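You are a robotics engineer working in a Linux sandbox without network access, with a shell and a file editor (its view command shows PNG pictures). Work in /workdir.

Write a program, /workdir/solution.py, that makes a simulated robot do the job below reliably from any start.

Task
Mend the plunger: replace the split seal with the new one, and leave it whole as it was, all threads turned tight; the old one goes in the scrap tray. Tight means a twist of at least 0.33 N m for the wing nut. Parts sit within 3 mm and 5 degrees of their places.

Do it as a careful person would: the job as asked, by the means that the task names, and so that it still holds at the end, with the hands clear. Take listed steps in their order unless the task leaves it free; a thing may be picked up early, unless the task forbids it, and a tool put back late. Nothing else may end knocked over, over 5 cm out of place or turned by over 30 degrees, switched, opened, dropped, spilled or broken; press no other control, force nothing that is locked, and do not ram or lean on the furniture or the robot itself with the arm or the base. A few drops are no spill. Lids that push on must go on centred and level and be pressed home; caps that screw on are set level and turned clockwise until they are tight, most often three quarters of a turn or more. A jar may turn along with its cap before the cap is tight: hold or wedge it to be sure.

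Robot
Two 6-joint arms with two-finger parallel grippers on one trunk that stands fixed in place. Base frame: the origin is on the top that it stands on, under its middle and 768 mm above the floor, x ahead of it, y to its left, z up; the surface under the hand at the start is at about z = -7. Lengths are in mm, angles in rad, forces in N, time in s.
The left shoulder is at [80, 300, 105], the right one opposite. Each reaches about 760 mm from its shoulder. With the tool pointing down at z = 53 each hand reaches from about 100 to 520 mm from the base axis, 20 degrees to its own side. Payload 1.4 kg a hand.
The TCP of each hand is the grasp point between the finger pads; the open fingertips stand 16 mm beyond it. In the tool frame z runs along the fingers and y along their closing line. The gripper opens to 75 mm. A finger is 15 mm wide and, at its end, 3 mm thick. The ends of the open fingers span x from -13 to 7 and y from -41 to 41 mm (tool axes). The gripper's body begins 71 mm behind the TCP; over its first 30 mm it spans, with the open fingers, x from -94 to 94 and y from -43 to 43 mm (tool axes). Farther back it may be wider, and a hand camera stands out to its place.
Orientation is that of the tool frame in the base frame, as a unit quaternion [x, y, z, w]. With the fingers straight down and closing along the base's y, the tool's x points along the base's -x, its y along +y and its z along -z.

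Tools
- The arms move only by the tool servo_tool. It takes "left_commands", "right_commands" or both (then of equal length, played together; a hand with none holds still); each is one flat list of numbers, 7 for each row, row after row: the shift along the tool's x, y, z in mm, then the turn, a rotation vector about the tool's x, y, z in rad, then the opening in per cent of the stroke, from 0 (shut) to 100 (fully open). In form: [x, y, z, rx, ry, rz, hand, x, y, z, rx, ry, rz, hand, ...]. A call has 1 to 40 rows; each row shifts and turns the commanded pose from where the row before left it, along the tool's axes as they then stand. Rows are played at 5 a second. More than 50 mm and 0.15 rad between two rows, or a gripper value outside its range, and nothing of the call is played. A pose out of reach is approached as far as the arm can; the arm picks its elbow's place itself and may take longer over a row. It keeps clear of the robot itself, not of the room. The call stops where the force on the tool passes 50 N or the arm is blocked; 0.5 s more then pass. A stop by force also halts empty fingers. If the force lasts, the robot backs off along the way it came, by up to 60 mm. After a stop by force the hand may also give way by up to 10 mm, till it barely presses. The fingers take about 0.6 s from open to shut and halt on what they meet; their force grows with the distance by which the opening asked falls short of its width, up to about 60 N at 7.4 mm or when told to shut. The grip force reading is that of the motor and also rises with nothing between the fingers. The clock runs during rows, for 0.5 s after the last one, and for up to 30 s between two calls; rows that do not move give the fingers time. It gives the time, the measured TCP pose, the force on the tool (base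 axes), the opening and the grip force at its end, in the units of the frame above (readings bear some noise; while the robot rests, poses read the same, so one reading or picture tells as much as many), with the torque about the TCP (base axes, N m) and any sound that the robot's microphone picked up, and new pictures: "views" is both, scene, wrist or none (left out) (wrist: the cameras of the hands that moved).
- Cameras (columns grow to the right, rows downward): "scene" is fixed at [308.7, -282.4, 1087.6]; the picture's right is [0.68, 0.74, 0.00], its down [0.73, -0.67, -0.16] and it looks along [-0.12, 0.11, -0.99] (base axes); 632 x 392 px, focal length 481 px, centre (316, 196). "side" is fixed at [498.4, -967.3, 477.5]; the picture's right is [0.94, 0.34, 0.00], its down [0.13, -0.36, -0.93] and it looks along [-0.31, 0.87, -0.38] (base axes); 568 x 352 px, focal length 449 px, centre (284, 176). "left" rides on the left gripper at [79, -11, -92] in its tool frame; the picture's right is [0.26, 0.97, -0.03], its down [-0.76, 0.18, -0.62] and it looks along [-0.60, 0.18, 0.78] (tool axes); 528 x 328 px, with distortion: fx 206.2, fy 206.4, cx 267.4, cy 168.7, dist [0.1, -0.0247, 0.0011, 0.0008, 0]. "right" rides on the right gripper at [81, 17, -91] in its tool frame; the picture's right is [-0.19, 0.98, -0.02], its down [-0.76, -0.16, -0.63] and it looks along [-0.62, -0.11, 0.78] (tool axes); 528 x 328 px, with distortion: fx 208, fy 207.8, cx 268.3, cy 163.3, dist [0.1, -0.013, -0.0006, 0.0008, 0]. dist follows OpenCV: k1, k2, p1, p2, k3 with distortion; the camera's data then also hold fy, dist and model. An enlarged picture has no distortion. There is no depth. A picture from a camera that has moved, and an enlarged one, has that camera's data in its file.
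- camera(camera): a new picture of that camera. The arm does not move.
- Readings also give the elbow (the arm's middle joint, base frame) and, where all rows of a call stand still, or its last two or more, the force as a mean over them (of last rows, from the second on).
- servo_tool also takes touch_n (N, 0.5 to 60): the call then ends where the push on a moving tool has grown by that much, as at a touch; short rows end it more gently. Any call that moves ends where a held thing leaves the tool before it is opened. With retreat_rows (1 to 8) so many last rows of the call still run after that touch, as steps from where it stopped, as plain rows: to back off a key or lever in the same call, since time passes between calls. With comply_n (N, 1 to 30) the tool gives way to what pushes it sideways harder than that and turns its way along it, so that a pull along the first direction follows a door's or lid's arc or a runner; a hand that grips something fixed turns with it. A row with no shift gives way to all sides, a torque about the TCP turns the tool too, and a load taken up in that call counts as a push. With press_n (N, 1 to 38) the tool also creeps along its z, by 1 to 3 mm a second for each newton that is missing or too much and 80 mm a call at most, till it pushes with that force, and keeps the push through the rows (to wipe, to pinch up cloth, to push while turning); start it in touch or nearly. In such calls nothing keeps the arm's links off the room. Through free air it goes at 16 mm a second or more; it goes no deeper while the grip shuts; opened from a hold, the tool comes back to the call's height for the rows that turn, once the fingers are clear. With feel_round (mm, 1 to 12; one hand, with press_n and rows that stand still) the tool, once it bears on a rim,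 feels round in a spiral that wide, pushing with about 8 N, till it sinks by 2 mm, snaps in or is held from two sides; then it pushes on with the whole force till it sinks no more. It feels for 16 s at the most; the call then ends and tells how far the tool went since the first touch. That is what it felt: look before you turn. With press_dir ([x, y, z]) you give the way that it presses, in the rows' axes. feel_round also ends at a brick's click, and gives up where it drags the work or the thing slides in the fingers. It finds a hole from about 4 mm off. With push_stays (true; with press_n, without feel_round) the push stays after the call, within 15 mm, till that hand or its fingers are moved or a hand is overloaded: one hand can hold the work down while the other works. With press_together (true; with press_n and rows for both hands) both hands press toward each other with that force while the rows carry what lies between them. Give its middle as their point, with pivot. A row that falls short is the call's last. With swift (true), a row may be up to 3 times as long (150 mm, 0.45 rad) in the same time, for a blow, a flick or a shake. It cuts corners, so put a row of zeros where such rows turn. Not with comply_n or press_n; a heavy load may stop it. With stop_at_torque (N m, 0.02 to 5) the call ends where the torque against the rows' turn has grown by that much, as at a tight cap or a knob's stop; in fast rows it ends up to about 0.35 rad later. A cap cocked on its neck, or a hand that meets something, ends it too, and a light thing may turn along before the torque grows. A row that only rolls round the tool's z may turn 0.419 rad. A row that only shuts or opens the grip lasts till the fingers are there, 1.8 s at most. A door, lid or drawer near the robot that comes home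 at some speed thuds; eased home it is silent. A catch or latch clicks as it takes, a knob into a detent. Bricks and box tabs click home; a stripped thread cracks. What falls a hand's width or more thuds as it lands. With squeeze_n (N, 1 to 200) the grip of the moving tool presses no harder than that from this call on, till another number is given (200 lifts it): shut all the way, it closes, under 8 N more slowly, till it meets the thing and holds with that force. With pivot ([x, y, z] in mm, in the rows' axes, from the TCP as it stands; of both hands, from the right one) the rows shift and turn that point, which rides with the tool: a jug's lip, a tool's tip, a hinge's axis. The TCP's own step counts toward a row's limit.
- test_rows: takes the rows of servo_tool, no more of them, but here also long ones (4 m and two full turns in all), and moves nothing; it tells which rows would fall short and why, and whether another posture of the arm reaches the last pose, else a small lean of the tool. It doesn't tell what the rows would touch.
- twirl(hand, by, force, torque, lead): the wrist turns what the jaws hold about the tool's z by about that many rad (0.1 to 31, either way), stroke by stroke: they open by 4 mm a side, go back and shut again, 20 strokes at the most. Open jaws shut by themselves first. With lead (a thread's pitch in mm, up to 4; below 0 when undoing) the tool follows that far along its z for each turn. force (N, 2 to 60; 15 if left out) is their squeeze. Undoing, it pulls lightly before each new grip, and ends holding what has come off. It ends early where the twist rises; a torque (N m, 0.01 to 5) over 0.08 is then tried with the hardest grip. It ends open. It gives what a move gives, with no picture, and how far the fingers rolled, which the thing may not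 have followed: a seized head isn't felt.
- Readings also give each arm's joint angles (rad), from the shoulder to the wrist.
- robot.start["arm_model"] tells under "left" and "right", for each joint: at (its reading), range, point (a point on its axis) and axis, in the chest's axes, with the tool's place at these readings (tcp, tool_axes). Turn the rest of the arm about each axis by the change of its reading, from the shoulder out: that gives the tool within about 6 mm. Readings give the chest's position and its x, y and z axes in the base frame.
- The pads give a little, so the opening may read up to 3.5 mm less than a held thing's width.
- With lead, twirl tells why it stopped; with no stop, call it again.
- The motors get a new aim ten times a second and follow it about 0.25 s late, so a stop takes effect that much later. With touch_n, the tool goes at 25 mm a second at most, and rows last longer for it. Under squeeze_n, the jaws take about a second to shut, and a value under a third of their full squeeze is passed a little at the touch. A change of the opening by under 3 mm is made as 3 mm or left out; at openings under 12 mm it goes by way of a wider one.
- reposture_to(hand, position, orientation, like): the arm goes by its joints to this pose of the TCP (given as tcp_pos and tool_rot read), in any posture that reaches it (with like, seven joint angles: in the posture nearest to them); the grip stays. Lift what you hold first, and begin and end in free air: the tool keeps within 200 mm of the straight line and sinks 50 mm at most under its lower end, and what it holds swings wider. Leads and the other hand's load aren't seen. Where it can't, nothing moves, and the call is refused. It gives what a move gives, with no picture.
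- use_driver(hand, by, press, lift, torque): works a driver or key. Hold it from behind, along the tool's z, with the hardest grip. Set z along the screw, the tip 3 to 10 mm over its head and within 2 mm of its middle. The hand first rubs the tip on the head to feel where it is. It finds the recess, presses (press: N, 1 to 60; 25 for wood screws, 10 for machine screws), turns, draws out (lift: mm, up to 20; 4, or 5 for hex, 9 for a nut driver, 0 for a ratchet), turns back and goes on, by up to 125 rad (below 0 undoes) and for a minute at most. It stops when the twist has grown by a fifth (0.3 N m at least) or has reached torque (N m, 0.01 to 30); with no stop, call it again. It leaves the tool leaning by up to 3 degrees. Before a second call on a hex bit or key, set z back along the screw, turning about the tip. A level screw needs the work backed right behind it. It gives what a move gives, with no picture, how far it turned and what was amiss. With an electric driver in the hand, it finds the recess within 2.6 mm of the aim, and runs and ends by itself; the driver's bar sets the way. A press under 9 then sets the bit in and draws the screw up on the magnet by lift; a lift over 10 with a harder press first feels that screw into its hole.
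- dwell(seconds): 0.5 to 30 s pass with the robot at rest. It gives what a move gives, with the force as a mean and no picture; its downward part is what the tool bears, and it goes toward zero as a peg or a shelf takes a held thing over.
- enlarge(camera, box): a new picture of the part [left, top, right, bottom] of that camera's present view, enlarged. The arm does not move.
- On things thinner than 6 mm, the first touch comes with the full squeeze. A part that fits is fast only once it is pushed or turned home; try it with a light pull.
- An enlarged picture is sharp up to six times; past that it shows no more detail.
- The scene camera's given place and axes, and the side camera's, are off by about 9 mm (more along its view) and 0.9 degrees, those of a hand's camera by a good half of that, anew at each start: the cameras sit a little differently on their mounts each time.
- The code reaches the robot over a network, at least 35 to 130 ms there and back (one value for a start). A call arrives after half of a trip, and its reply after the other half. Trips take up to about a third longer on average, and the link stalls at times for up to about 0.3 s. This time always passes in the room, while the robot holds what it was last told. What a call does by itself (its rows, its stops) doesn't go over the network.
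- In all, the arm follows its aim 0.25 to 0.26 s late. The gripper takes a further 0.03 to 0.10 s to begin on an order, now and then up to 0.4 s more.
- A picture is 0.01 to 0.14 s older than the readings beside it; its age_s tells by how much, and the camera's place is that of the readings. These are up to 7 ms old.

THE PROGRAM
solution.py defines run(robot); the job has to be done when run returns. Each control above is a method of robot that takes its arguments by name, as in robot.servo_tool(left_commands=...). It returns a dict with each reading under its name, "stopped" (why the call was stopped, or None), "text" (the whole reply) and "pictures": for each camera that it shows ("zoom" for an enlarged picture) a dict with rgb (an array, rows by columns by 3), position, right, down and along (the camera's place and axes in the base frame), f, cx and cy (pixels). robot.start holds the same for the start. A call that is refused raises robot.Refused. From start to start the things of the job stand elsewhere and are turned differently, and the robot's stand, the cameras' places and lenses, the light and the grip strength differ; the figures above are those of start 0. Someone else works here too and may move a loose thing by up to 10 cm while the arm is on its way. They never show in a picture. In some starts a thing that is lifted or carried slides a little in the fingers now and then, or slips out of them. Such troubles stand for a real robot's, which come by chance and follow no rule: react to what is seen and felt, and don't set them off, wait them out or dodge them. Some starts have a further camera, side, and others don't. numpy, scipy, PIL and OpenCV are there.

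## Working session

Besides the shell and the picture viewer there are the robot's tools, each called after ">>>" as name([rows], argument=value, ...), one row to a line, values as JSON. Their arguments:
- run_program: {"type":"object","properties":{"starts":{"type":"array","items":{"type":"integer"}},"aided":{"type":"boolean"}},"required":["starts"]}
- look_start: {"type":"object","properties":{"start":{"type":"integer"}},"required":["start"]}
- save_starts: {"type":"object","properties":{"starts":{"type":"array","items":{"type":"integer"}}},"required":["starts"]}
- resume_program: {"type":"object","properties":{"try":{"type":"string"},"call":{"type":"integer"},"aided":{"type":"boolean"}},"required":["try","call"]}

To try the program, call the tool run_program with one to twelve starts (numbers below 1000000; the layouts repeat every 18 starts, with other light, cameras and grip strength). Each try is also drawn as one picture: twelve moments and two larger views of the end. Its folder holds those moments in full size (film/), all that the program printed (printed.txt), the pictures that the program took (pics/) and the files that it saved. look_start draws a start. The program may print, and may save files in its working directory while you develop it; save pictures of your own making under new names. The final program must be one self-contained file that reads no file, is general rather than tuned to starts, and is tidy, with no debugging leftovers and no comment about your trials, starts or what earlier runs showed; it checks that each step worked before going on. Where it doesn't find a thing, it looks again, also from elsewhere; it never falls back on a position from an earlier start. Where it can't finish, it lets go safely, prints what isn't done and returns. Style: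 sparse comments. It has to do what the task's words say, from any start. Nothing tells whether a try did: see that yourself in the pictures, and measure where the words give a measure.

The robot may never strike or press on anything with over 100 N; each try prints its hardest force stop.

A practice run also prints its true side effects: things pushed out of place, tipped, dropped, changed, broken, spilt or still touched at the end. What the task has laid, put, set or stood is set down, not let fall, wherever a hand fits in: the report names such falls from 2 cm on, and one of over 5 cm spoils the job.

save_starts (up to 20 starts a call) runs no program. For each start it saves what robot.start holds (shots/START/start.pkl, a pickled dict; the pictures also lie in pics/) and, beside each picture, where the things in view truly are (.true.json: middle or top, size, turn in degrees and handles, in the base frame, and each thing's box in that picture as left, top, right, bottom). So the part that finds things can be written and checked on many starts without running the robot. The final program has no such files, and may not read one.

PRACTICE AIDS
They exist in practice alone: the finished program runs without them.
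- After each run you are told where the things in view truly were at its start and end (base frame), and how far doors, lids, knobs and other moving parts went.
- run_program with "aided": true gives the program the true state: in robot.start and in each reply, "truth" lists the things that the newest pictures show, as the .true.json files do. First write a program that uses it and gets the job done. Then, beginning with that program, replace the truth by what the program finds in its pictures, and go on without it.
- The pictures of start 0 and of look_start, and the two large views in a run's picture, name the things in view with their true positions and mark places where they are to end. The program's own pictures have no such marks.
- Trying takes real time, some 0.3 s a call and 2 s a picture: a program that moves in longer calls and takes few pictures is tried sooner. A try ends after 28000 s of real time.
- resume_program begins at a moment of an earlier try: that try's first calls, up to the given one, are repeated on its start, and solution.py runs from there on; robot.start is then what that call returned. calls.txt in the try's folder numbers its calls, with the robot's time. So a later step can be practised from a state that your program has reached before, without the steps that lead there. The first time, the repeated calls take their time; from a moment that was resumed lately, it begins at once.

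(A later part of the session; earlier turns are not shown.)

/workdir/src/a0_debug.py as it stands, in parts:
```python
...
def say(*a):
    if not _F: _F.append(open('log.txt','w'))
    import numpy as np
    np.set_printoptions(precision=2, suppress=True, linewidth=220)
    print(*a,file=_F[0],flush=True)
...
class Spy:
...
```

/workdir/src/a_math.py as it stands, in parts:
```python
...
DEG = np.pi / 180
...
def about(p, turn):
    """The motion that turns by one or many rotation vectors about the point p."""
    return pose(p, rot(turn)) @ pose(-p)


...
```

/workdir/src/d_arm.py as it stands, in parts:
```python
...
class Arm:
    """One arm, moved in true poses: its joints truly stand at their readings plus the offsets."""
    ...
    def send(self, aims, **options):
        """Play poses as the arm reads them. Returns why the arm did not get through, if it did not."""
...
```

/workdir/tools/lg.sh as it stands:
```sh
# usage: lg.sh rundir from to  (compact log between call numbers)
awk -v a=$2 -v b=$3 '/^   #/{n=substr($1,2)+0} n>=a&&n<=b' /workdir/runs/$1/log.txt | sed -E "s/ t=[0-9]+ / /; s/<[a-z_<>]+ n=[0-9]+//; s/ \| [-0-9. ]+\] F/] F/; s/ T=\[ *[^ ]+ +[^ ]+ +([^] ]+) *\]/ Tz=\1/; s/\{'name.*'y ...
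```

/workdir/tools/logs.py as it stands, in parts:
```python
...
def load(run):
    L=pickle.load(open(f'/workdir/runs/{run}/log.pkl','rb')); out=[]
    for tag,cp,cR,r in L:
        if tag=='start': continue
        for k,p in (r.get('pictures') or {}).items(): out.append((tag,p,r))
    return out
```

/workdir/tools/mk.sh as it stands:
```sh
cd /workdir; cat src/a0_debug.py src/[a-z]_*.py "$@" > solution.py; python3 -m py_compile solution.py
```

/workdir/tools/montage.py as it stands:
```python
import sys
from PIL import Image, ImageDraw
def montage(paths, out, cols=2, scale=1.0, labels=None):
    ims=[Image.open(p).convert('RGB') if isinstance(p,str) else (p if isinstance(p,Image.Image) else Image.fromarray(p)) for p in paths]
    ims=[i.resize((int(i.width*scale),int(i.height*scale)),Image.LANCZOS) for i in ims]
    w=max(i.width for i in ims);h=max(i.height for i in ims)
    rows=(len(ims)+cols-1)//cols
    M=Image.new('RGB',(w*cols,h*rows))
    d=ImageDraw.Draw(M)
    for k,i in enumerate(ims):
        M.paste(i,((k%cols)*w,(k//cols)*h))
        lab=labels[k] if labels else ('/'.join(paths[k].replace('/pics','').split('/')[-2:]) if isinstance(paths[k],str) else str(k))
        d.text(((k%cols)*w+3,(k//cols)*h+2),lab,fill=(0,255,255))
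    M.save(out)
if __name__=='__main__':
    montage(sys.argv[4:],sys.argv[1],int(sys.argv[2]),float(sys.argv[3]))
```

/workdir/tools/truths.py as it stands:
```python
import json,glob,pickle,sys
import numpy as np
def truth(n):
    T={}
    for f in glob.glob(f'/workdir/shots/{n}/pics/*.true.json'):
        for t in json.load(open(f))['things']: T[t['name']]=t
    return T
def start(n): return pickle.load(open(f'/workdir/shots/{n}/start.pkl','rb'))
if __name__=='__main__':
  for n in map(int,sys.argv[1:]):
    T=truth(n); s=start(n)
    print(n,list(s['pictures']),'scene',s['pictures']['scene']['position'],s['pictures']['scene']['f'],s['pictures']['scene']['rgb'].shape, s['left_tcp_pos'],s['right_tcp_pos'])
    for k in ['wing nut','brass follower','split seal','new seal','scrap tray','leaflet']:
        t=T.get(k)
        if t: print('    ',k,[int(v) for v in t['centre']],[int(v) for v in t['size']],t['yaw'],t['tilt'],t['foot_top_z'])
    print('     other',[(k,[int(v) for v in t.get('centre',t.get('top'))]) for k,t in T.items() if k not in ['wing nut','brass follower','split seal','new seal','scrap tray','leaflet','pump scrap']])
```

View /workdir/runs/014_start10/film.png

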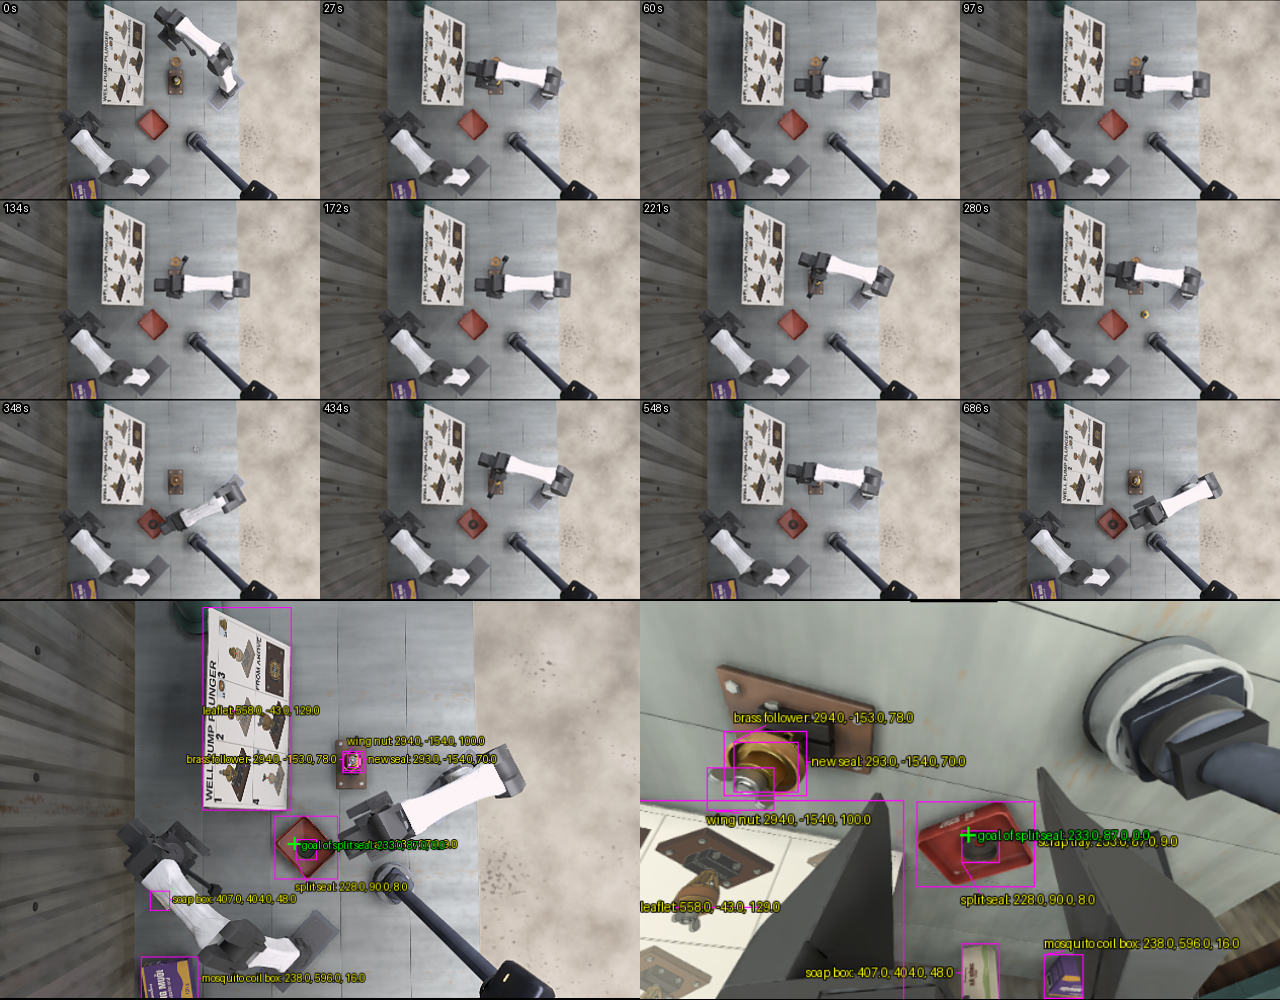

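```bash
cd /workdir && sh tools/lg.sh 014_start10 291 390 170 | grep -v settle | cut -c1-150; grep -E '#(3[6-9]|4[0-9]) ' runs/014_start10/log.txt | cut -c1-200
```

```text
 #291 twist p=[ 288.6 -155.8 114.7] roll=-89 err=[0.2 -0.3 2.5] F=[-2. -0.6 -0.3] Tz=0.05 w=17.2 g=50.9 {'stop_at_torque': 0.3} 
 #292 jaws p=[ 288.4 -155.2 113.2] roll=-89 err=[-0.0 0.3 1.1] F=[-0.2 0.1 0.6] Tz=0.03 w=55.2 g=0.1 
 #293 twist p=[ 290. -155.2 115. ] roll=91 err=[1.6 0.3 1.3] F=[0.9 1.1 1.6] Tz=-0.02 w=55.2 g=0.0 
inspect wing nut on the post [0.3 -0.2 1.0 | -0.1 -0.3 -0.1] 0.82 0.74 off seat [-0.0 0.0 3.9 | -0.9 0.3 168.6]
 #296 jaws p=[ 288.9 -155.3 115.6] roll=90 err=[0.3 0.4 1.2] F=[ 0.2 -0.1 0.3] Tz=0. w=17.2 g=51.0 {'squeeze_n': 60} 
 #297 twist p=[ 288.6 -155.5 114. ] roll=-89 err=[0.2 -0.0 2.7] F=[0.5 0. 1.2] Tz=0.08 w=17.2 g=51.1 {'stop_at_torque': 0.3} 
 #298 jaws p=[ 288.5 -155.7 113. ] roll=-89 err=[0.1 -0.2 1.7] F=[ 0.4 0.5 -0.5] Tz=0.03 w=55.2 g=0.0 
 #299 twist p=[ 289.9 -154.5 114. ] roll=90 err=[1.5 0.9 1.2] F=[1.6 0.9 1.9] Tz=-0.01 w=55.2 g=0.1 
inspect wing nut on the post [-0.1 0.3 0.9 | -0.2 -0.3 -0.1] 0.80 0.69 off seat [-0.0 0.0 3.2 | -0.9 0.5 168.9]
 #302 jaws p=[ 288.8 -154.9 113.8] roll=90 err=[0.6 0.2 0.1] F=[0.7 0.8 0.1] Tz=0.03 w=17.2 g=51.6 {'squeeze_n': 60} 
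 #303 twist p=[ 288.8 -155.6 112.4] roll=-90 err=[0.4 -0.1 1.7] F=[2.8 1.9 2.1] Tz=0.08 w=17.2 g=51.1 {'stop_at_torque': 0.3} 
 #304 jaws p=[ 288.1 -155.3 111.9] roll=-90 err=[-0.3 0.2 1.3] F=[-0.2 -0.3 -0.7] Tz=0.02 w=55.2 g=0.1 
 #305 twist p=[ 289. -155. 113.] roll=90 err=[0.6 0.4 0.9] F=[-1.5 -1.7 -1.3] Tz=-0.03 w=55.2 g=0.1 
inspect wing nut on the post [-0.1 0.5 1.0 | -0.3 -0.3 0.1] 0.79 0.71 off seat [-0.0 0.0 2.6 | -0.9 0.8 168.1]
 #309 jaws p=[ 288.5 -154.2 113.7] roll=90 err=[0.4 0.7 0.5] F=[ 0.5 -0.8 0.1] Tz=0. w=17.2 g=50.8 {'squeeze_n': 60} 
 #310 twist p=[ 288.2 -154.9 112.5] roll=-89 err=[-0.2 0.8 2.5] F=[3.1 0.3 2.2] Tz=0.06 w=17.2 g=51.1 {'stop_at_torque': 0.3} 
 #311 jaws p=[ 288.4 -155. 111. ] roll=-90 err=[-0.0 0.6 1.1] F=[ 1. -0.8 -0.1] Tz=0. w=55.2 g=0.1 
 #312 twist p=[ 288.6 -154.3 112.6] roll=91 err=[0.3 1.2 1.1] F=[0.8 1.9 1. ] Tz=-0.04 w=55.2 g=0.1 
inspect wing nut on the post [-0.2 0.6 1.1 | -0.2 -0.3 -0.0] 0.82 0.76 off seat [-0.0 0.0 1.7 | -0.9 0.6 168.6]
 #315 jaws p=[ 288. -153.6 113.4] roll=90 err=[-0.2 1.3 1.0] F=[ 0.1 -0.4 0.9] Tz=0. w=17.2 g=50.9 {'squeeze_n': 60} 
 #316 twist p=[ 289. -155.9 112.3] roll=-89 err=[0.6 -0.4 3.2] F=[2.7 0.5 2.9] Tz=0.08 w=17.2 g=51.2 {'stop_at_torque': 0.3} 
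 #317 jaws p=[ 288.6 -155.5 112.1] roll=-89 err=[0.2 0.0 3.0] F=[-0.4 -0.5 0. ] Tz=0.02 w=55.2 g=0.1 
 #318 twist p=[ 288.8 -154.3 111.2] roll=91 err=[0.4 1.1 0.6] F=[1.5 2.6 0.7] Tz=-0.06 w=55.2 g=0.1 
inspect wing nut on the post [0.3 -0.2 1.1 | -0.3 -0.2 -0.1] 0.82 0.77 off seat [-0.0 0.0 1.0 | -0.6 0.8 168.5]
 #321 jaws p=[ 288.5 -154.4 112.3] roll=90 err=[-0.3 1.3 0.6] F=[-0.5 0.4 -0.5] Tz=0.03 w=17.2 g=51.4 {'squeeze_n': 60} 
 #322 twist p=[ 289.7 -154.9 111.4] roll=-0 err=[1.2 0.6 2.6] F=[ 0.3 -0.1 2.7] Tz=0.04 w=17.2 g=50.9 {'stop_at_torque': 0.3} 
 #323 twist p=[ 289. -156.2 110.6] roll=-89 err=[0.5 -0.7 2.2] F=[-0.5 -1.7 1.6] Tz=0.05 w=17.2 g=50.4 {'stop_at_torque': 0.3} 
 #324 jaws p=[ 288.8 -155.5 110.9] roll=-89 err=[0.3 0.0 2.5] F=[0.3 0.4 0.2] Tz=0.03 w=55.2 g=0.0 
 #325 twist p=[ 289.1 -153.9 110.1] roll=92 err=[0.7 1.7 0.2] F=[1.2 1.2 1.5] Tz=-0.05 w=55.2 g=0.1 
inspect wing nut on the post [-0.0 0.4 1.1 | -0.2 -0.3 0.0] 0.84 0.74 off seat [-0.0 0.0 0.5 | -0.9 0.5 168.4]
 #328 jaws p=[ 288.4 -154.1 112. ] roll=90 err=[0.0 1.0 0.9] F=[-0.3 -0.2 0.3] Tz=0.02 w=17.2 g=50.9 {'squeeze_n': 60} 
 #329 twist p=[ 289. -154.9 111. ] roll=0 err=[0.5 0.7 2.8] F=[-0.8 -1.5 0.5] Tz=0.04 w=17.2 g=50.7 {'stop_at_torque': 0.3} 
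 #330 twist p=[ 288.2 -155.2 110.1] roll=-89 err=[-0.2 0.4 2.2] F=[-1.7 -2.2 0.8] Tz=0.09 w=17.2 g=51.1 {'stop_at_torque': 0.3} 
 #331 jaws p=[ 288.6 -154.5 109.7] roll=-89 err=[0.2 1.0 1.8] F=[-0.2 -1. 0.4] Tz=0. w=55.2 g=0.1 
 #332 twist p=[ 289.1 -154.2 110.4] roll=91 err=[0.7 1.4 1.0] F=[3.4 3.4 1. ] Tz=0. w=55.2 g=0.1 
inspect wing nut on the post [0.5 -0.3 1.2 | -0.2 -0.3 -0.2] 0.80 0.75 off seat [0.0 -0.0 -0.5 | -0.9 0.6 168.4]
 #336 jaws p=[ 288.8 -155. 110.9] roll=90 err=[-0.0 0.7 0.7] F=[-1. -1.2 0.7] Tz=0.01 w=17.2 g=50.7 {'squeeze_n': 60} 
 #337 twist p=[ 289.7 -155.6 110.1] roll=-0 err=[1.3 -0.1 3.0] F=[-0.1 0.4 4.4] Tz=0.08 w=17.2 g=50.9 {'stop_at_torque': 0.3} 
 #338 twist p=[ 289.1 -156.2 109.4] roll=-89 err=[0.7 -0.7 2.5] F=[ 1. -0.1 1.6] Tz=0.05 w=17.2 g=50.8 {'stop_at_torque': 0.3} 
 #339 jaws p=[ 289.2 -156.3 109.3] roll=-89 err=[0.8 -0.8 2.4] F=[-0.4 0.2 1.5] Tz=0.02 w=55.2 g=0.1 
 #340 twist p=[ 288.9 -155.7 108.1] roll=91 err=[0.5 -0.2 -0.3] F=[2.4 1.6 1.4] Tz=-0.02 w=55.2 g=0.0 
inspect wing nut on the post [-0.2 0.4 1.0 | -0.2 -0.2 -0.0] 0.79 0.71 off seat [0.0 -0.0 -1.1 | -0.7 0.4 168.5]
 #343 jaws p=[ 288.9 -155.3 109.5] roll=91 err=[0.7 -0.2 -0.0] F=[0.6 0.4 0.3] Tz=0.06 w=17.2 g=51.1 {'squeeze_n': 60} 
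 #344 twist p=[ 288.2 -156.2 108.7] roll=0 err=[-0.2 -0.7 2.0] F=[-1. 1.1 1. ] Tz=0.05 w=17.2 g=50.8 {'stop_at_torque': 0.3} 
 #345 twist p=[ 288.5 -155.5 107.9] roll=-88 err=[0.1 0.0 1.6] F=[1.3 0. 1.5] Tz=0.05 w=17.2 g=50.6 {'stop_at_torque': 0.3} 
 #346 jaws p=[ 288.7 -155.7 107.8] roll=-88 err=[0.3 -0.2 1.5] F=[ 1.3 0.3 -0.2] Tz=0.02 w=55.2 g=0.0 
 #347 twist p=[ 288.9 -155.3 108.1] roll=92 err=[0.5 0.2 0.3] F=[3. 1.9 1.4] Tz=-0.02 w=55.2 g=0.0 
inspect wing nut on the post [-0.1 0.3 1.2 | -0.1 -0.2 0.2] 0.79 0.69 off seat [0.0 -0.0 -1.6 | -0.6 0.3 170.2]
 #350 jaws p=[ 288.7 -155.3 108.7] roll=92 err=[0.4 -0.1 -0.5] F=[ 0. -0.2 1.2] Tz=0. w=17.2 g=51.4 {'squeeze_n': 60} 
 #351 twist p=[ 289.2 -155.8 108.6] roll=80 err=[-0.2 0.8 2.2] F=[-0.2 1.1 1.3] Tz=-0.01 w=17.2 g=50.9 {'stop_at_torque': 0.3} stopped in row 8 (right
 #352 twist p=[ 289.2 -156.1 108.5] roll=80 err=[0.8 -0.6 1.5] F=[ 0.5 -0.4 1.4] Tz=0.21 w=17.2 g=50.9 
 #353 twist p=[ 289.2 -156.2 108.4] roll=78 err=[0.8 -0.7 1.5] F=[-0.5 -0.9 0.8] Tz=0.31 w=17.2 g=50.8 
 #354 twist p=[ 289.3 -156.2 108.5] roll=76 err=[0.8 -0.7 1.5] F=[-0.3 -0.7 0.9] Tz=0.33 w=17.5 g=51.1 
 #355 twist p=[ 289.3 -156.2 108.5] roll=75 err=[0.8 -0.6 1.5] F=[-0.1 -0.9 1.5] Tz=0.35 w=17.5 g=51.1 
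 #356 twist p=[ 289.2 -156.1 108.4] roll=74 err=[0.7 -0.5 1.5] F=[-1.2 -0.9 0.1] Tz=0.4 w=17.5 g=50.9 
 #357 twist p=[ 289.3 -156.1 108.4] roll=73 err=[0.8 -0.6 1.5] F=[0.4 0.2 1. ] Tz=0.43 w=17.5 g=50.8 
 #358 twist p=[ 289.3 -156. 108.4] roll=72 err=[0.8 -0.5 1.5] F=[-0.2 -0.6 0. ] Tz=0.45 w=17.5 g=51.1 
 #359 twist p=[ 289.2 -156. 108.3] roll=71 err=[0.8 -0.5 1.4] F=[-0.4 -0.1 2.4] Tz=0.43 w=17.5 g=50.8 
 #360 twist p=[ 289.2 -156. 108.4] roll=70 err=[0.8 -0.4 1.5] F=[ 0.4 -0.9 0.6] Tz=0.41 w=17.5 g=51.1 
 #361 twist p=[ 289.2 -155.8 108.5] roll=68 err=[0.8 -0.2 1.5] F=[0.7 0.4 2.9] Tz=0.41 w=17.5 g=51.4 
 #362 twist p=[ 289.1 -155.7 108.4] roll=67 err=[0.7 -0.1 1.4] F=[ 0.6 -0.7 1.5] Tz=0.47 w=17.8 g=50.9 
 #363 twist p=[ 289.2 -155.8 108.4] roll=65 err=[0.7 -0.3 1.4] F=[-0.6 -2.6 0.1] Tz=0.4 w=17.8 g=50.8 
 #364 twist p=[ 289.1 -155.7 108.4] roll=65 err=[0.6 -0.2 1.5] F=[0.4 0. 0.9] Tz=0.37 w=17.8 g=51.1 
 #365 twist p=[ 289.1 -155.6 108.2] roll=63 err=[0.6 -0.1 1.4] F=[0.7 0.7 1.9] Tz=0.35 w=17.8 g=51.3 
 #366 twist p=[ 289.1 -155.8 108.2] roll=62 err=[0.7 -0.2 1.4] F=[0.6 0. 1.8] Tz=0.36 w=18.0 g=50.9 
 #367 twist p=[ 289.2 -156. 108.3] roll=61 err=[0.8 -0.4 1.4] F=[-0.1 -0.4 1.4] Tz=0.35 w=18.0 g=51.1 
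 #368 twist p=[ 289.2 -155.9 108.3] roll=59 err=[0.8 -0.3 1.4] F=[1.6 0. 2.8] Tz=0.31 w=18.0 g=51.2 
 #369 twist p=[ 289. -155.9 108.2] roll=56 err=[0.5 -0.4 1.3] F=[-1.4 -3.3 0.5] Tz=0.32 w=18.0 g=51.2 
 #370 twist p=[ 289.2 -156. 108.3] roll=55 err=[0.7 -0.4 1.4] F=[3.2 1.7 3.2] Tz=0.39 w=18.0 g=51.4 
 #371 twist p=[ 289.1 -156. 108.2] roll=54 err=[0.6 -0.4 1.3] F=[ 0.3 -1. 2. ] Tz=0.3 w=18.0 g=51.0 
 #372 twist p=[ 289. -156.3 108.2] roll=53 err=[0.6 -0.7 1.3] F=[-0.7 -1.1 -0.1] Tz=0.51 w=18.0 g=50.7 
 #373 twist p=[ 288.8 -156. 108.1] roll=52 err=[0.4 -0.4 1.3] F=[-0.7 -1.1 1.9] Tz=0.51 w=18.0 g=50.9 
 #374 twist p=[ 288.8 -156.2 108.2] roll=51 err=[0.3 -0.6 1.4] F=[-1. -0.9 -0.4] Tz=0.55 w=18.0 g=50.8 
 #375 twist p=[ 288.8 -156. 108.1] roll=49 err=[0.3 -0.5 1.3] F=[-0.6 -1.1 1.2] Tz=0.46 w=18.0 g=51.2 
 #376 twist p=[ 288.8 -156.1 108.2] roll=48 err=[0.3 -0.5 1.4] F=[ 0.7 -1.1 -0.3] Tz=0.43 w=18.0 g=51.3 
 #377 twist p=[ 288.9 -156. 108.1] roll=47 err=[0.4 -0.4 1.3] F=[ 0.5 -1. 2.2] Tz=0.46 w=18.0 g=50.9 
 #378 twist p=[ 288.9 -156.1 108.1] roll=46 err=[0.4 -0.5 1.3] F=[ 0.2 -0.9 2.4] Tz=0.51 w=18.0 g=50.9 
 #379 twist p=[ 288.8 -156.1 108. ] roll=45 err=[0.4 -0.5 1.2] F=[ 0.2 -1.8 2.7] Tz=0.65 w=18.0 g=51.0 
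 #380 twist p=[ 288.9 -156.2 108.4] roll=44 err=[0.4 -0.6 1.6] F=[1.6 0.3 1.7] Tz=0.75 w=18.0 g=50.9 
 #381 twist p=[ 288.5 -155.8 108.4] roll=44 err=[0.1 -0.3 0.6] F=[0.1 1.5 0.2] Tz=0.07 w=18.0 g=51.1 
 #382 jaws p=[ 288.7 -155.9 108.3] roll=44 err=[0.3 -0.4 0.5] F=[-0.3 0.1 0.8] Tz=0.09 w=55.0 g=0.0 
 #383 rise p=[ 289.3 -156.1 145. ] roll=44 err=[0.8 -0.6 -0.6] F=[-0.6 -0.8 -0.3] Tz=0.01 w=55.0 g=0.0 
choose [ 288.37 -155.47 145.6 ] 0 0 15
travel [ 288.37 -155.47 145.6 ] 48 8
 #386 travel p=[ 287.3 -155.5 145.3] roll=0 err=[-1.1 -0.0 -0.3] F=[-1. 0. -0.3] Tz=0.02 w=75.0 g=0.0 
inspect wing nut on the post [-0.5 -0.7 0.0 | 0.0 -0.2 -0.2] 0.85 0.83 off seat [-0.0 -0.0 0.3 | -0.6 -0.0 144.1]
STEP withdraw the hand
choose [ 128.4 -112.06 179.66] 0 193 38
travel [ 128.31 -112.32 179.65] 66 11
 #390 travel p=[ 129.6 -112.1 179.6] roll=0 err=[1.2 0.3 -0.0] F=[0.4 1.2 0.2] Tz=0.01 w=75.0 g=0.0 
   #37 t=35 settle<grip_nut n=1 p=[ 288.6 -154.7  111.3] roll=-99 err=[-0.2 0.8 -0.0 | -0.1 0.1 0.5] F=[0.7 1.1 1. ] T=[ 0.01  0.02 -0.02] w=75.0 g=0.0   
   #38 t=37 jaws<close_on n=2 p=[ 288.3 -155.1  111.2] roll=-100 err=[-0.5 0.4 -0.1 | -0.1 0.3 0.1] F=[0.  0.6 0.8] T=[-0.05  0.06 -0.02] w=17.2 g=50.6 {'squeeze_n': 60}  
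   #39 t=42 twist<unscrew n=26 p=[ 289.4 -156.4  112.4] roll=90 err=[1.0 -0.9 -1.4 | -0.5 0.3 -0.6] F=[-3.  -2.4 -0.1] T=[ 0.05 -0.39 -0.08] w=17.2 g=51.1   
   #40 t=43 comes_off<unscrew n=2 p=[ 288.5 -155.8  112.9] roll=90 err=[-0.0 -0.3 -7.6 | -0.7 0.4 -0.1] F=[-0.9 -2.8 -5.1] T=[ 0.16 -0.22  0.02] w=17.2 g=50.6   
   #41 t=44 comes_off<unscrew n=1 p=[ 289.2 -155.6  112.3] roll=90 err=[0.8 -0.1 -0.2 | -0.4 -0.0 -0.1] F=[2.  1.6 1.2] T=[-0.17  0.2  -0.04] w=17.2 g=50.9   
   #42 t=46 jaws<let_go n=2 p=[ 288.5 -154.8  112.2] roll=90 err=[0.1 0.7 -0.3 | -0.3 0.1 0.0] F=[ 0.9  0.7 -0.3] T=[ 0.    0.03 -0.05] w=55.2 g=0.1   
   #43 t=51 twist<grip_nut n=25 p=[ 288.3 -154.2  112. ] roll=-90 err=[-0.1 1.4 -0.2 | -0.0 0.3 0.5] F=[-1.3 -1.1 -0.2] T=[ 0.01 -0.02  0.02] w=55.2 g=0.0   
   #45 t=53 settle<grip_nut n=1 p=[ 288.5 -153.9  112. ] roll=-90 err=[0.3 0.7 0.2 | 0.1 0.2 0.3] F=[0.9 0.3 0.4] T=[-0.02  0.03  0.  ] w=55.2 g=0.0   
   #46 t=54 jaws<close_on n=2 p=[ 287.8 -154.1  112.1] roll=-90 err=[-0.4 0.5 0.3 | -0.2 0.5 0.3] F=[-0.5 -0.5 -0.4] T=[ 0.05 -0.04  0.02] w=17.2 g=51.2 {'squeeze_n': 60}  
   #47 t=60 twist<unscrew n=25 p=[ 289.5 -156.1  113.3] roll=90 err=[1.1 -0.6 -1.0 | -0.2 0.0 -0.6] F=[-1.3 -1.6  0.5] T=[-0.06 -0.03 -0.06] w=17.2 g=51.1   
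   #48 t=61 comes_off<unscrew n=2 p=[ 288.7 -156.5  113.6] roll=90 err=[0.3 -0.9 -7.8 | -0.6 0.5 -0.2] F=[-1.6 -3.2 -6.3] T=[ 0.22 -0.29  0.02] w=17.5 g=50.6   
   #49 t=62 comes_off<unscrew n=1 p=[ 289.3 -155.5  113.5] roll=90 err=[0.9 0.1 0.2 | -0.3 0.1 -0.2] F=[3.1 3.2 3.2] T=[-0.19  0.19 -0.04] w=17.5 g=51.0   
```

```bash
cd /workdir && ls runs/014_start10/film runs/014_start10/v0[23]*; python3 - <<'EOF'
import sys; sys.path.insert(0,'tools')
from truths import truth
for n in range(36):
    T=truth(n)
    if 'wing nut' in T and 'brass follower' in T: print(n, T['wing nut']['foot_top_z'][0]-T['brass follower']['foot_top_z'][1], (T['wing nut']['yaw']-T['brass follower']['yaw'])%360, end=' | ')
import cv2,glob,numpy as np
F=sorted(glob.glob('runs/014_start10/film/*'))
ims=[cv2.imread(f) for f in F]; print([i.shape for i in ims][:2])
from montage import montage
h,w=ims[0].shape[:2]
out=[cv2.resize(cv2.absdiff(i,ims[0])[int(h*.3):int(h*.8),int(w*.3):int(w*.65),::-1].astype(float)*3,None,fx=1.4,fy=1.4).clip(0,255).astype(np.uint8) for i in ims[1:12] if i.shape==ims[0].shape]
out+= [cv2.resize(cv2.imread(f)[...,::-1],(out[0].shape[1],int(out[0].shape[1]*.62))) for f in glob.glob('runs/014_start10/v03*tray*')]
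montage(out,'/tmp/m.png',4)
EOF
```

```text
runs/014_start10/v020_94_inspect.jpg
runs/014_start10/v021_102_inspect.jpg
runs/014_start10/v022_110_inspect.jpg
runs/014_start10/v023_118_inspect.jpg
runs/014_start10/v024_124_held.jpg
runs/014_start10/v025_135_sight.jpg
runs/014_start10/v026_139_inspect.jpg
runs/014_start10/v027_146_held.jpg
runs/014_start10/v028_157_sight.jpg
runs/014_start10/v029_161_inspect.jpg
runs/014_start10/v030_167_held.jpg
runs/014_start10/v031_171_tray.jpg
runs/014_start10/v032_181_sight.jpg
runs/014_start10/v033_185_sight.jpg
runs/014_start10/v034_192_held.jpg
runs/014_start10/v035_196_inspect.jpg
runs/014_start10/v036_214_inspect.jpg
runs/014_start10/v037_218_sight.jpg
runs/014_start10/v038_228_held.jpg
runs/014_start10/v039_232_inspect.jpg

runs/014_start10/film:
00_0s.png
01_27s.png
02_60s.png
03_97s.png
04_134s.png
05_172s.png
06_221s.png
07_280s.png
08_348s.png
09_434s.png
10_548s.png
11_686s.png
0 3.0 161.0 | 1 3.0 345.0 | 2 0.0 0.0 | 3 0.0 0.0 | 4 0.0 0.0 | 5 1.0 77.0 | 6 1.0 22.0 | 7 2.0 225.0 | 8 1.0 358.0 | 9 1.0 90.0 | 10 2.0 159.0 | 11 1.0 268.0 | 12 0.0 0.0 | 13 2.0 138.0 | 14 0.0 0.0 | 15 2.0 78.0 | 16 1.0 155.0 | 17 2.0 300.0 | 18 3.0 161.0 | 19 3.0 345.0 | 20 0.0 0.0 | 21 0.0 0.0 | 22 0.0 0.0 | 23 1.0 77.0 | 24 1.0 22.0 | 25 2.0 225.0 | 26 1.0 358.0 | 27 1.0 90.0 | 28 2.0 159.0 | 29 1.0 268.0 | 30 0.0 0.0 | 31 2.0 138.0 | 32 0.0 0.0 | 33 2.0 78.0 | 34 1.0 155.0 | 35 2.0 308.0 | [(400, 640, 3), (400, 640, 3)]
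```

View /tmp/m.png

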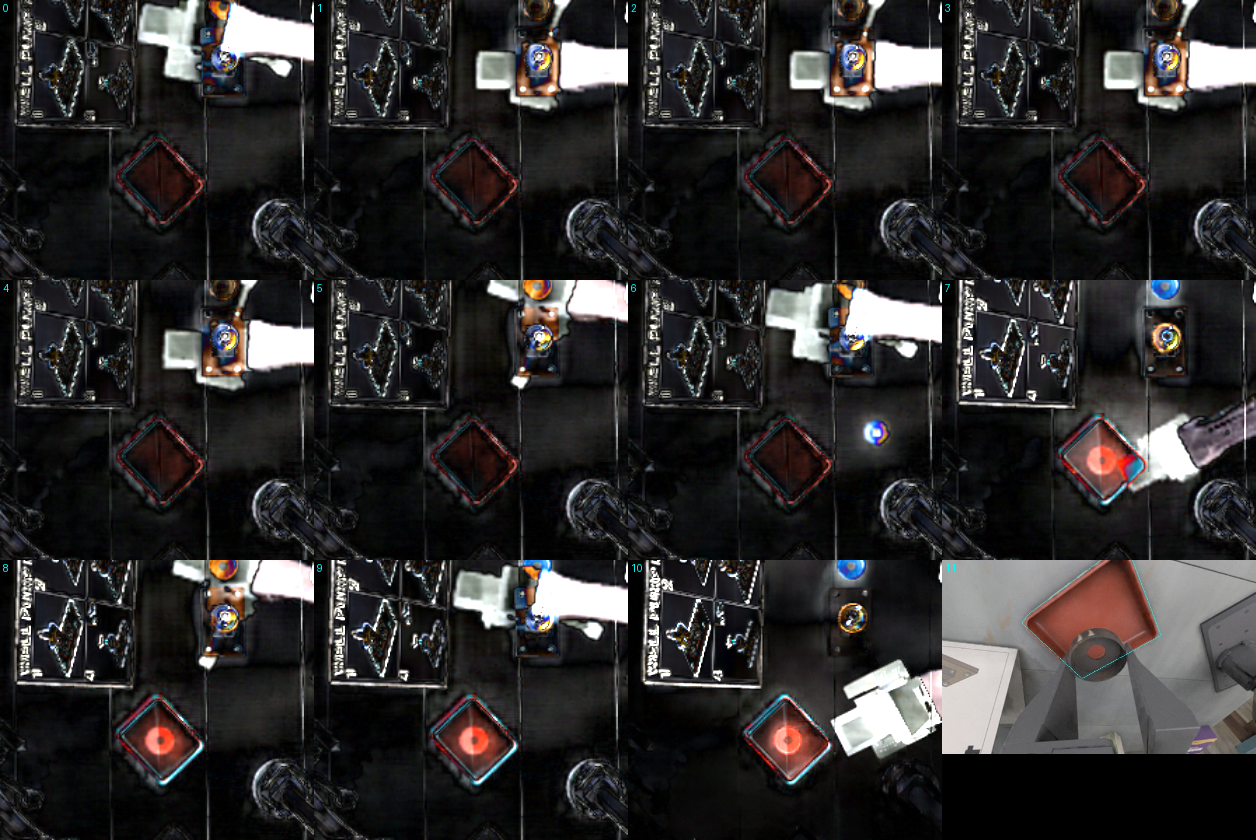

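```bash
cd /workdir
cat > exp/r1.py <<'EOF'

def run(robot):
    robot=Spy(robot)
    arm=Arm(robot,'right')
    if robot.start['time_s']<500: return
    arm.opening=0
    c=arm.read[:3,3].copy()
    arm.aim=about(c,-6*DEG*Z)@arm.read
    for k in range(26):
        arm.send([about(c,-1.5*DEG*Z)@arm.aim])
        r=robot.camera(camera='right')
        say(robot.truth['wing nut']['yaw'],robot.truth['wing nut']['centre'],robot.truth['brass follower']['yaw'])
        if arm.reply['stopped']: break
EOF
sh tools/mk.sh exp/r1.py; (for i in $(seq 1 40); do top -b -n 1 | head -12 | tail -6 | awk '{printf "%s:%s:%s ", $12,$9,$10}'; echo; sleep 15; done > /tmp/top.log 2>&1 &)
```

```text
(no output)
```

>>> resume_program(try="014_start10", call=181)

```text
start 10: the program crashed; ended at 302 s after 0 calls; force stops 0; side effects: the hand isn't clear of pump cup old; picture: runs/015_start10/film.png
truly, at the start (base frame, mm): new seal middle [366.0, -232.0, 4.0], turned 133.0 degrees; brass follower middle [294.0, -154.0, 78.0], turned -46.0 degrees; wing nut middle [294.0, -154.0, 102.0], turned 113.0 degrees; split seal middle [294.0, -154.0, 70.0], turned -46.0 degrees; pump scrap top [226.0, 89.0, 0.0], turned -3.0 degrees; soap box middle [407.0, 404.0, 48.0], turned -112.0 degrees; scrap tray middle [226.0, 89.0, 9.0], turned -3.0 degrees; leaflet middle [555.0, -41.0, 129.0], turned -48.0 degrees; mosquito coil box middle [238.0, 596.0, 16.0], turned -38.0 degrees
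truly, at the end (base frame, mm): new seal middle [366.0, -232.0, 4.0], turned 133.0 degrees; brass follower middle [143.0, -61.0, 8.0], turned -6.0 degrees; wing nut middle [332.0, -354.0, 6.0], turned 168.0 degrees; split seal middle [228.0, 90.0, 8.0], turned -11.0 degrees; pump scrap top [233.0, 87.0, 0.0], turned -4.0 degrees; scrap tray middle [233.0, 87.0, 9.0], turned -4.0 degrees; soap box middle [407.0, 404.0, 48.0], turned -112.0 degrees; leaflet middle [555.0, -41.0, 129.0], turned -48.0 degrees; mosquito coil box middle [238.0, 596.0, 16.0], turned -38.0 degrees
Traceback (most recent call last):
  File "solution.py", line 1743, in run
    arm=Arm(robot,'right')
  File "solution.py", line 575, in __init__
    self.mount = inv(self.read) @ camera_pose(robot.start["pictures"][side])
                                              ~~~~~~~~~~~~~~~~~~~~~~~^^^^^^
KeyError: 'right'
```

>>> resume_program(try="014_start10", call=380, aided=true)

```text
start 10: the program crashed; ended at 676 s after 0 calls; force stops 0; side effects: pump nut is still touched; picture: runs/016_start10/film.png
truly, at the start (base frame, mm): new seal middle [366.0, -232.0, 4.0], turned 133.0 degrees; brass follower middle [294.0, -154.0, 78.0], turned -46.0 degrees; wing nut middle [294.0, -154.0, 102.0], turned 113.0 degrees; split seal middle [294.0, -154.0, 70.0], turned -46.0 degrees; pump scrap top [226.0, 89.0, 0.0], turned -3.0 degrees; soap box middle [407.0, 404.0, 48.0], turned -112.0 degrees; scrap tray middle [226.0, 89.0, 9.0], turned -3.0 degrees; leaflet middle [555.0, -41.0, 129.0], turned -48.0 degrees; mosquito coil box middle [238.0, 596.0, 16.0], turned -38.0 degrees
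truly, at the end (base frame, mm): new seal middle [293.0, -154.0, 70.0], turned 169.0 degrees; brass follower middle [294.0, -153.0, 78.0], turned -46.0 degrees; wing nut middle [294.0, -154.0, 100.0], turned 98.0 degrees; split seal middle [228.0, 90.0, 8.0], turned -11.0 degrees; pump scrap top [233.0, 87.0, 0.0], turned -4.0 degrees; soap box middle [407.0, 404.0, 48.0], turned -112.0 degrees; scrap tray middle [233.0, 87.0, 9.0], turned -4.0 degrees; leaflet middle [558.0, -43.0, 129.0], turned -48.0 degrees; mosquito coil box middle [238.0, 596.0, 16.0], turned -38.0 degrees
Traceback (most recent call last):
  File "solution.py", line 1743, in run
    arm=Arm(robot,'right')
  File "solution.py", line 575, in __init__
    self.mount = inv(self.read) @ camera_pose(robot.start["pictures"][side])
                                              ~~~~~~~~~~~~~~~~~~~~~~~^^^^^^
KeyError: 'right'
```

```bash
cd /workdir; head -20 /tmp/top.log | cut -c1-120; cat > exp/r1.py <<'EOF'

def run(robot):
    robot=Spy(robot)
    s=_pk.load(open('/workdir/shots/10/start.pkl','rb'))
    robot.start={**robot.start,'arm_model':s['arm_model'],'pictures':s['pictures']}
    arm=Arm(robot,'right')
    arm.opening=0
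    c=arm.read[:3,3].copy()
    arm.aim=about(c,-6*DEG*Z)@arm.read
    for k in range(26):
        arm.send([about(c,-1.5*DEG*Z)@arm.aim])
        r=robot.camera(camera='right')
        say(robot.truth['wing nut']['yaw'],robot.truth['wing nut']['centre'],robot.truth['brass follower']['yaw'])
        if arm.reply['stopped']: break
EOF
sh tools/mk.sh exp/r1.py
```

```text
COMMAND:%CPU:%MEM process_a+:0.0:0.3 kthreadd:0.0:0.0 pool_work+:0.0:0.0 kworker/R+:0.0:0.0 kworker/R+:0.0:0.0 
COMMAND:%CPU:%MEM kdamond.0:5.0:0.0 process_a+:0.0:0.3 kthreadd:0.0:0.0 pool_work+:0.0:0.0 kworker/R+:0.0:0.0 
COMMAND:%CPU:%MEM process_a+:0.0:0.3 kthreadd:0.0:0.0 pool_work+:0.0:0.0 kworker/R+:0.0:0.0 kworker/R+:0.0:0.0 
COMMAND:%CPU:%MEM process_a+:0.0:0.3 kthreadd:0.0:0.0 pool_work+:0.0:0.0 kworker/R+:0.0:0.0 kworker/R+:0.0:0.0 
COMMAND:%CPU:%MEM kdamond.0:4.9:0.0 process_a+:0.0:0.3 kthreadd:0.0:0.0 pool_work+:0.0:0.0 kworker/R+:0.0:0.0 
COMMAND:%CPU:%MEM process_a+:0.0:0.3 kthreadd:0.0:0.0 pool_work+:0.0:0.0 kworker/R+:0.0:0.0 kworker/R+:0.0:0.0 
COMMAND:%CPU:%MEM process_a+:0.0:0.3 kthreadd:0.0:0.0 pool_work+:0.0:0.0 kworker/R+:0.0:0.0 kworker/R+:0.0:0.0 
COMMAND:%CPU:%MEM process_a+:0.0:0.3 kthreadd:0.0:0.0 pool_work+:0.0:0.0 kworker/R+:0.0:0.0 kworker/R+:0.0:0.0 
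COMMAND:%CPU:%MEM process_a+:5.0:0.3 kthreadd:0.0:0.0 pool_work+:0.0:0.0 kworker/R+:0.0:0.0 kworker/R+:0.0:0.0 
COMMAND:%CPU:%MEM process_a+:0.0:0.3 kthreadd:0.0:0.0 pool_work+:0.0:0.0 kworker/R+:0.0:0.0 kworker/R+:0.0:0.0 
COMMAND:%CPU:%MEM python3.13:5.0:0.5 process_a+:0.0:0.3 kthreadd:0.0:0.0 pool_work+:0.0:0.0 kworker/R+:0.0:0.0 
COMMAND:%CPU:%MEM python3.13:5.0:0.5 process_a+:0.0:0.3 kthreadd:0.0:0.0 pool_work+:0.0:0.0 kworker/R+:0.0:0.0 
COMMAND:%CPU:%MEM process_a+:0.0:0.3 kthreadd:0.0:0.0 pool_work+:0.0:0.0 kworker/R+:0.0:0.0 kworker/R+:0.0:0.0 
COMMAND:%CPU:%MEM process_a+:0.0:0.3 kthreadd:0.0:0.0 pool_work+:0.0:0.0 kworker/R+:0.0:0.0 kworker/R+:0.0:0.0 
COMMAND:%CPU:%MEM process_a+:0.0:0.3 kthreadd:0.0:0.0 pool_work+:0.0:0.0 kworker/R+:0.0:0.0 kworker/R+:0.0:0.0 
COMMAND:%CPU:%MEM python3.13:5.0:0.5 process_a+:0.0:0.3 kthreadd:0.0:0.0 pool_work+:0.0:0.0 kworker/R+:0.0:0.0 
COMMAND:%CPU:%MEM process_a+:0.0:0.3 kthreadd:0.0:0.0 pool_work+:0.0:0.0 kworker/R+:0.0:0.0 kworker/R+:0.0:0.0 
COMMAND:%CPU:%MEM process_a+:0.0:0.3 kthreadd:0.0:0.0 pool_work+:0.0:0.0 kworker/R+:0.0:0.0 kworker/R+:0.0:0.0 
COMMAND:%CPU:%MEM process_a+:0.0:0.3 kthreadd:0.0:0.0 pool_work+:0.0:0.0 kworker/R+:0.0:0.0 kworker/R+:0.0:0.0 
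COMMAND:%CPU:%MEM python3.13:5.0:0.5 process_a+:0.0:0.3 kthreadd:0.0:0.0 pool_work+:0.0:0.0 kworker/R+:0.0:0.0 
```

>>> resume_program(try="014_start10", call=380, aided=true)

```text
start 10: the program ran to its end; ended at 698 s after 52 calls; force stops 0; side effects: pump nut is still touched; picture: runs/017_start10/film.png
truly, at the start (base frame, mm): new seal middle [366.0, -232.0, 4.0], turned 133.0 degrees; brass follower middle [294.0, -154.0, 78.0], turned -46.0 degrees; wing nut middle [294.0, -154.0, 102.0], turned 113.0 degrees; split seal middle [294.0, -154.0, 70.0], turned -46.0 degrees; pump scrap top [226.0, 89.0, 0.0], turned -3.0 degrees; soap box middle [407.0, 404.0, 48.0], turned -112.0 degrees; scrap tray middle [226.0, 89.0, 9.0], turned -3.0 degrees; leaflet middle [555.0, -41.0, 129.0], turned -48.0 degrees; mosquito coil box middle [238.0, 596.0, 16.0], turned -38.0 degrees
truly, at the end (base frame, mm): new seal middle [293.0, -154.0, 70.0], turned 169.0 degrees; brass follower middle [294.0, -153.0, 78.0], turned -46.0 degrees; wing nut middle [294.0, -154.0, 100.0], turned 73.0 degrees; split seal middle [228.0, 90.0, 8.0], turned -11.0 degrees; pump scrap top [233.0, 87.0, 0.0], turned -4.0 degrees; soap box middle [407.0, 404.0, 48.0], turned -112.0 degrees; scrap tray middle [233.0, 87.0, 9.0], turned -4.0 degrees; leaflet middle [558.0, -43.0, 129.0], turned -48.0 degrees; mosquito coil box middle [238.0, 596.0, 16.0], turned -38.0 degrees
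```

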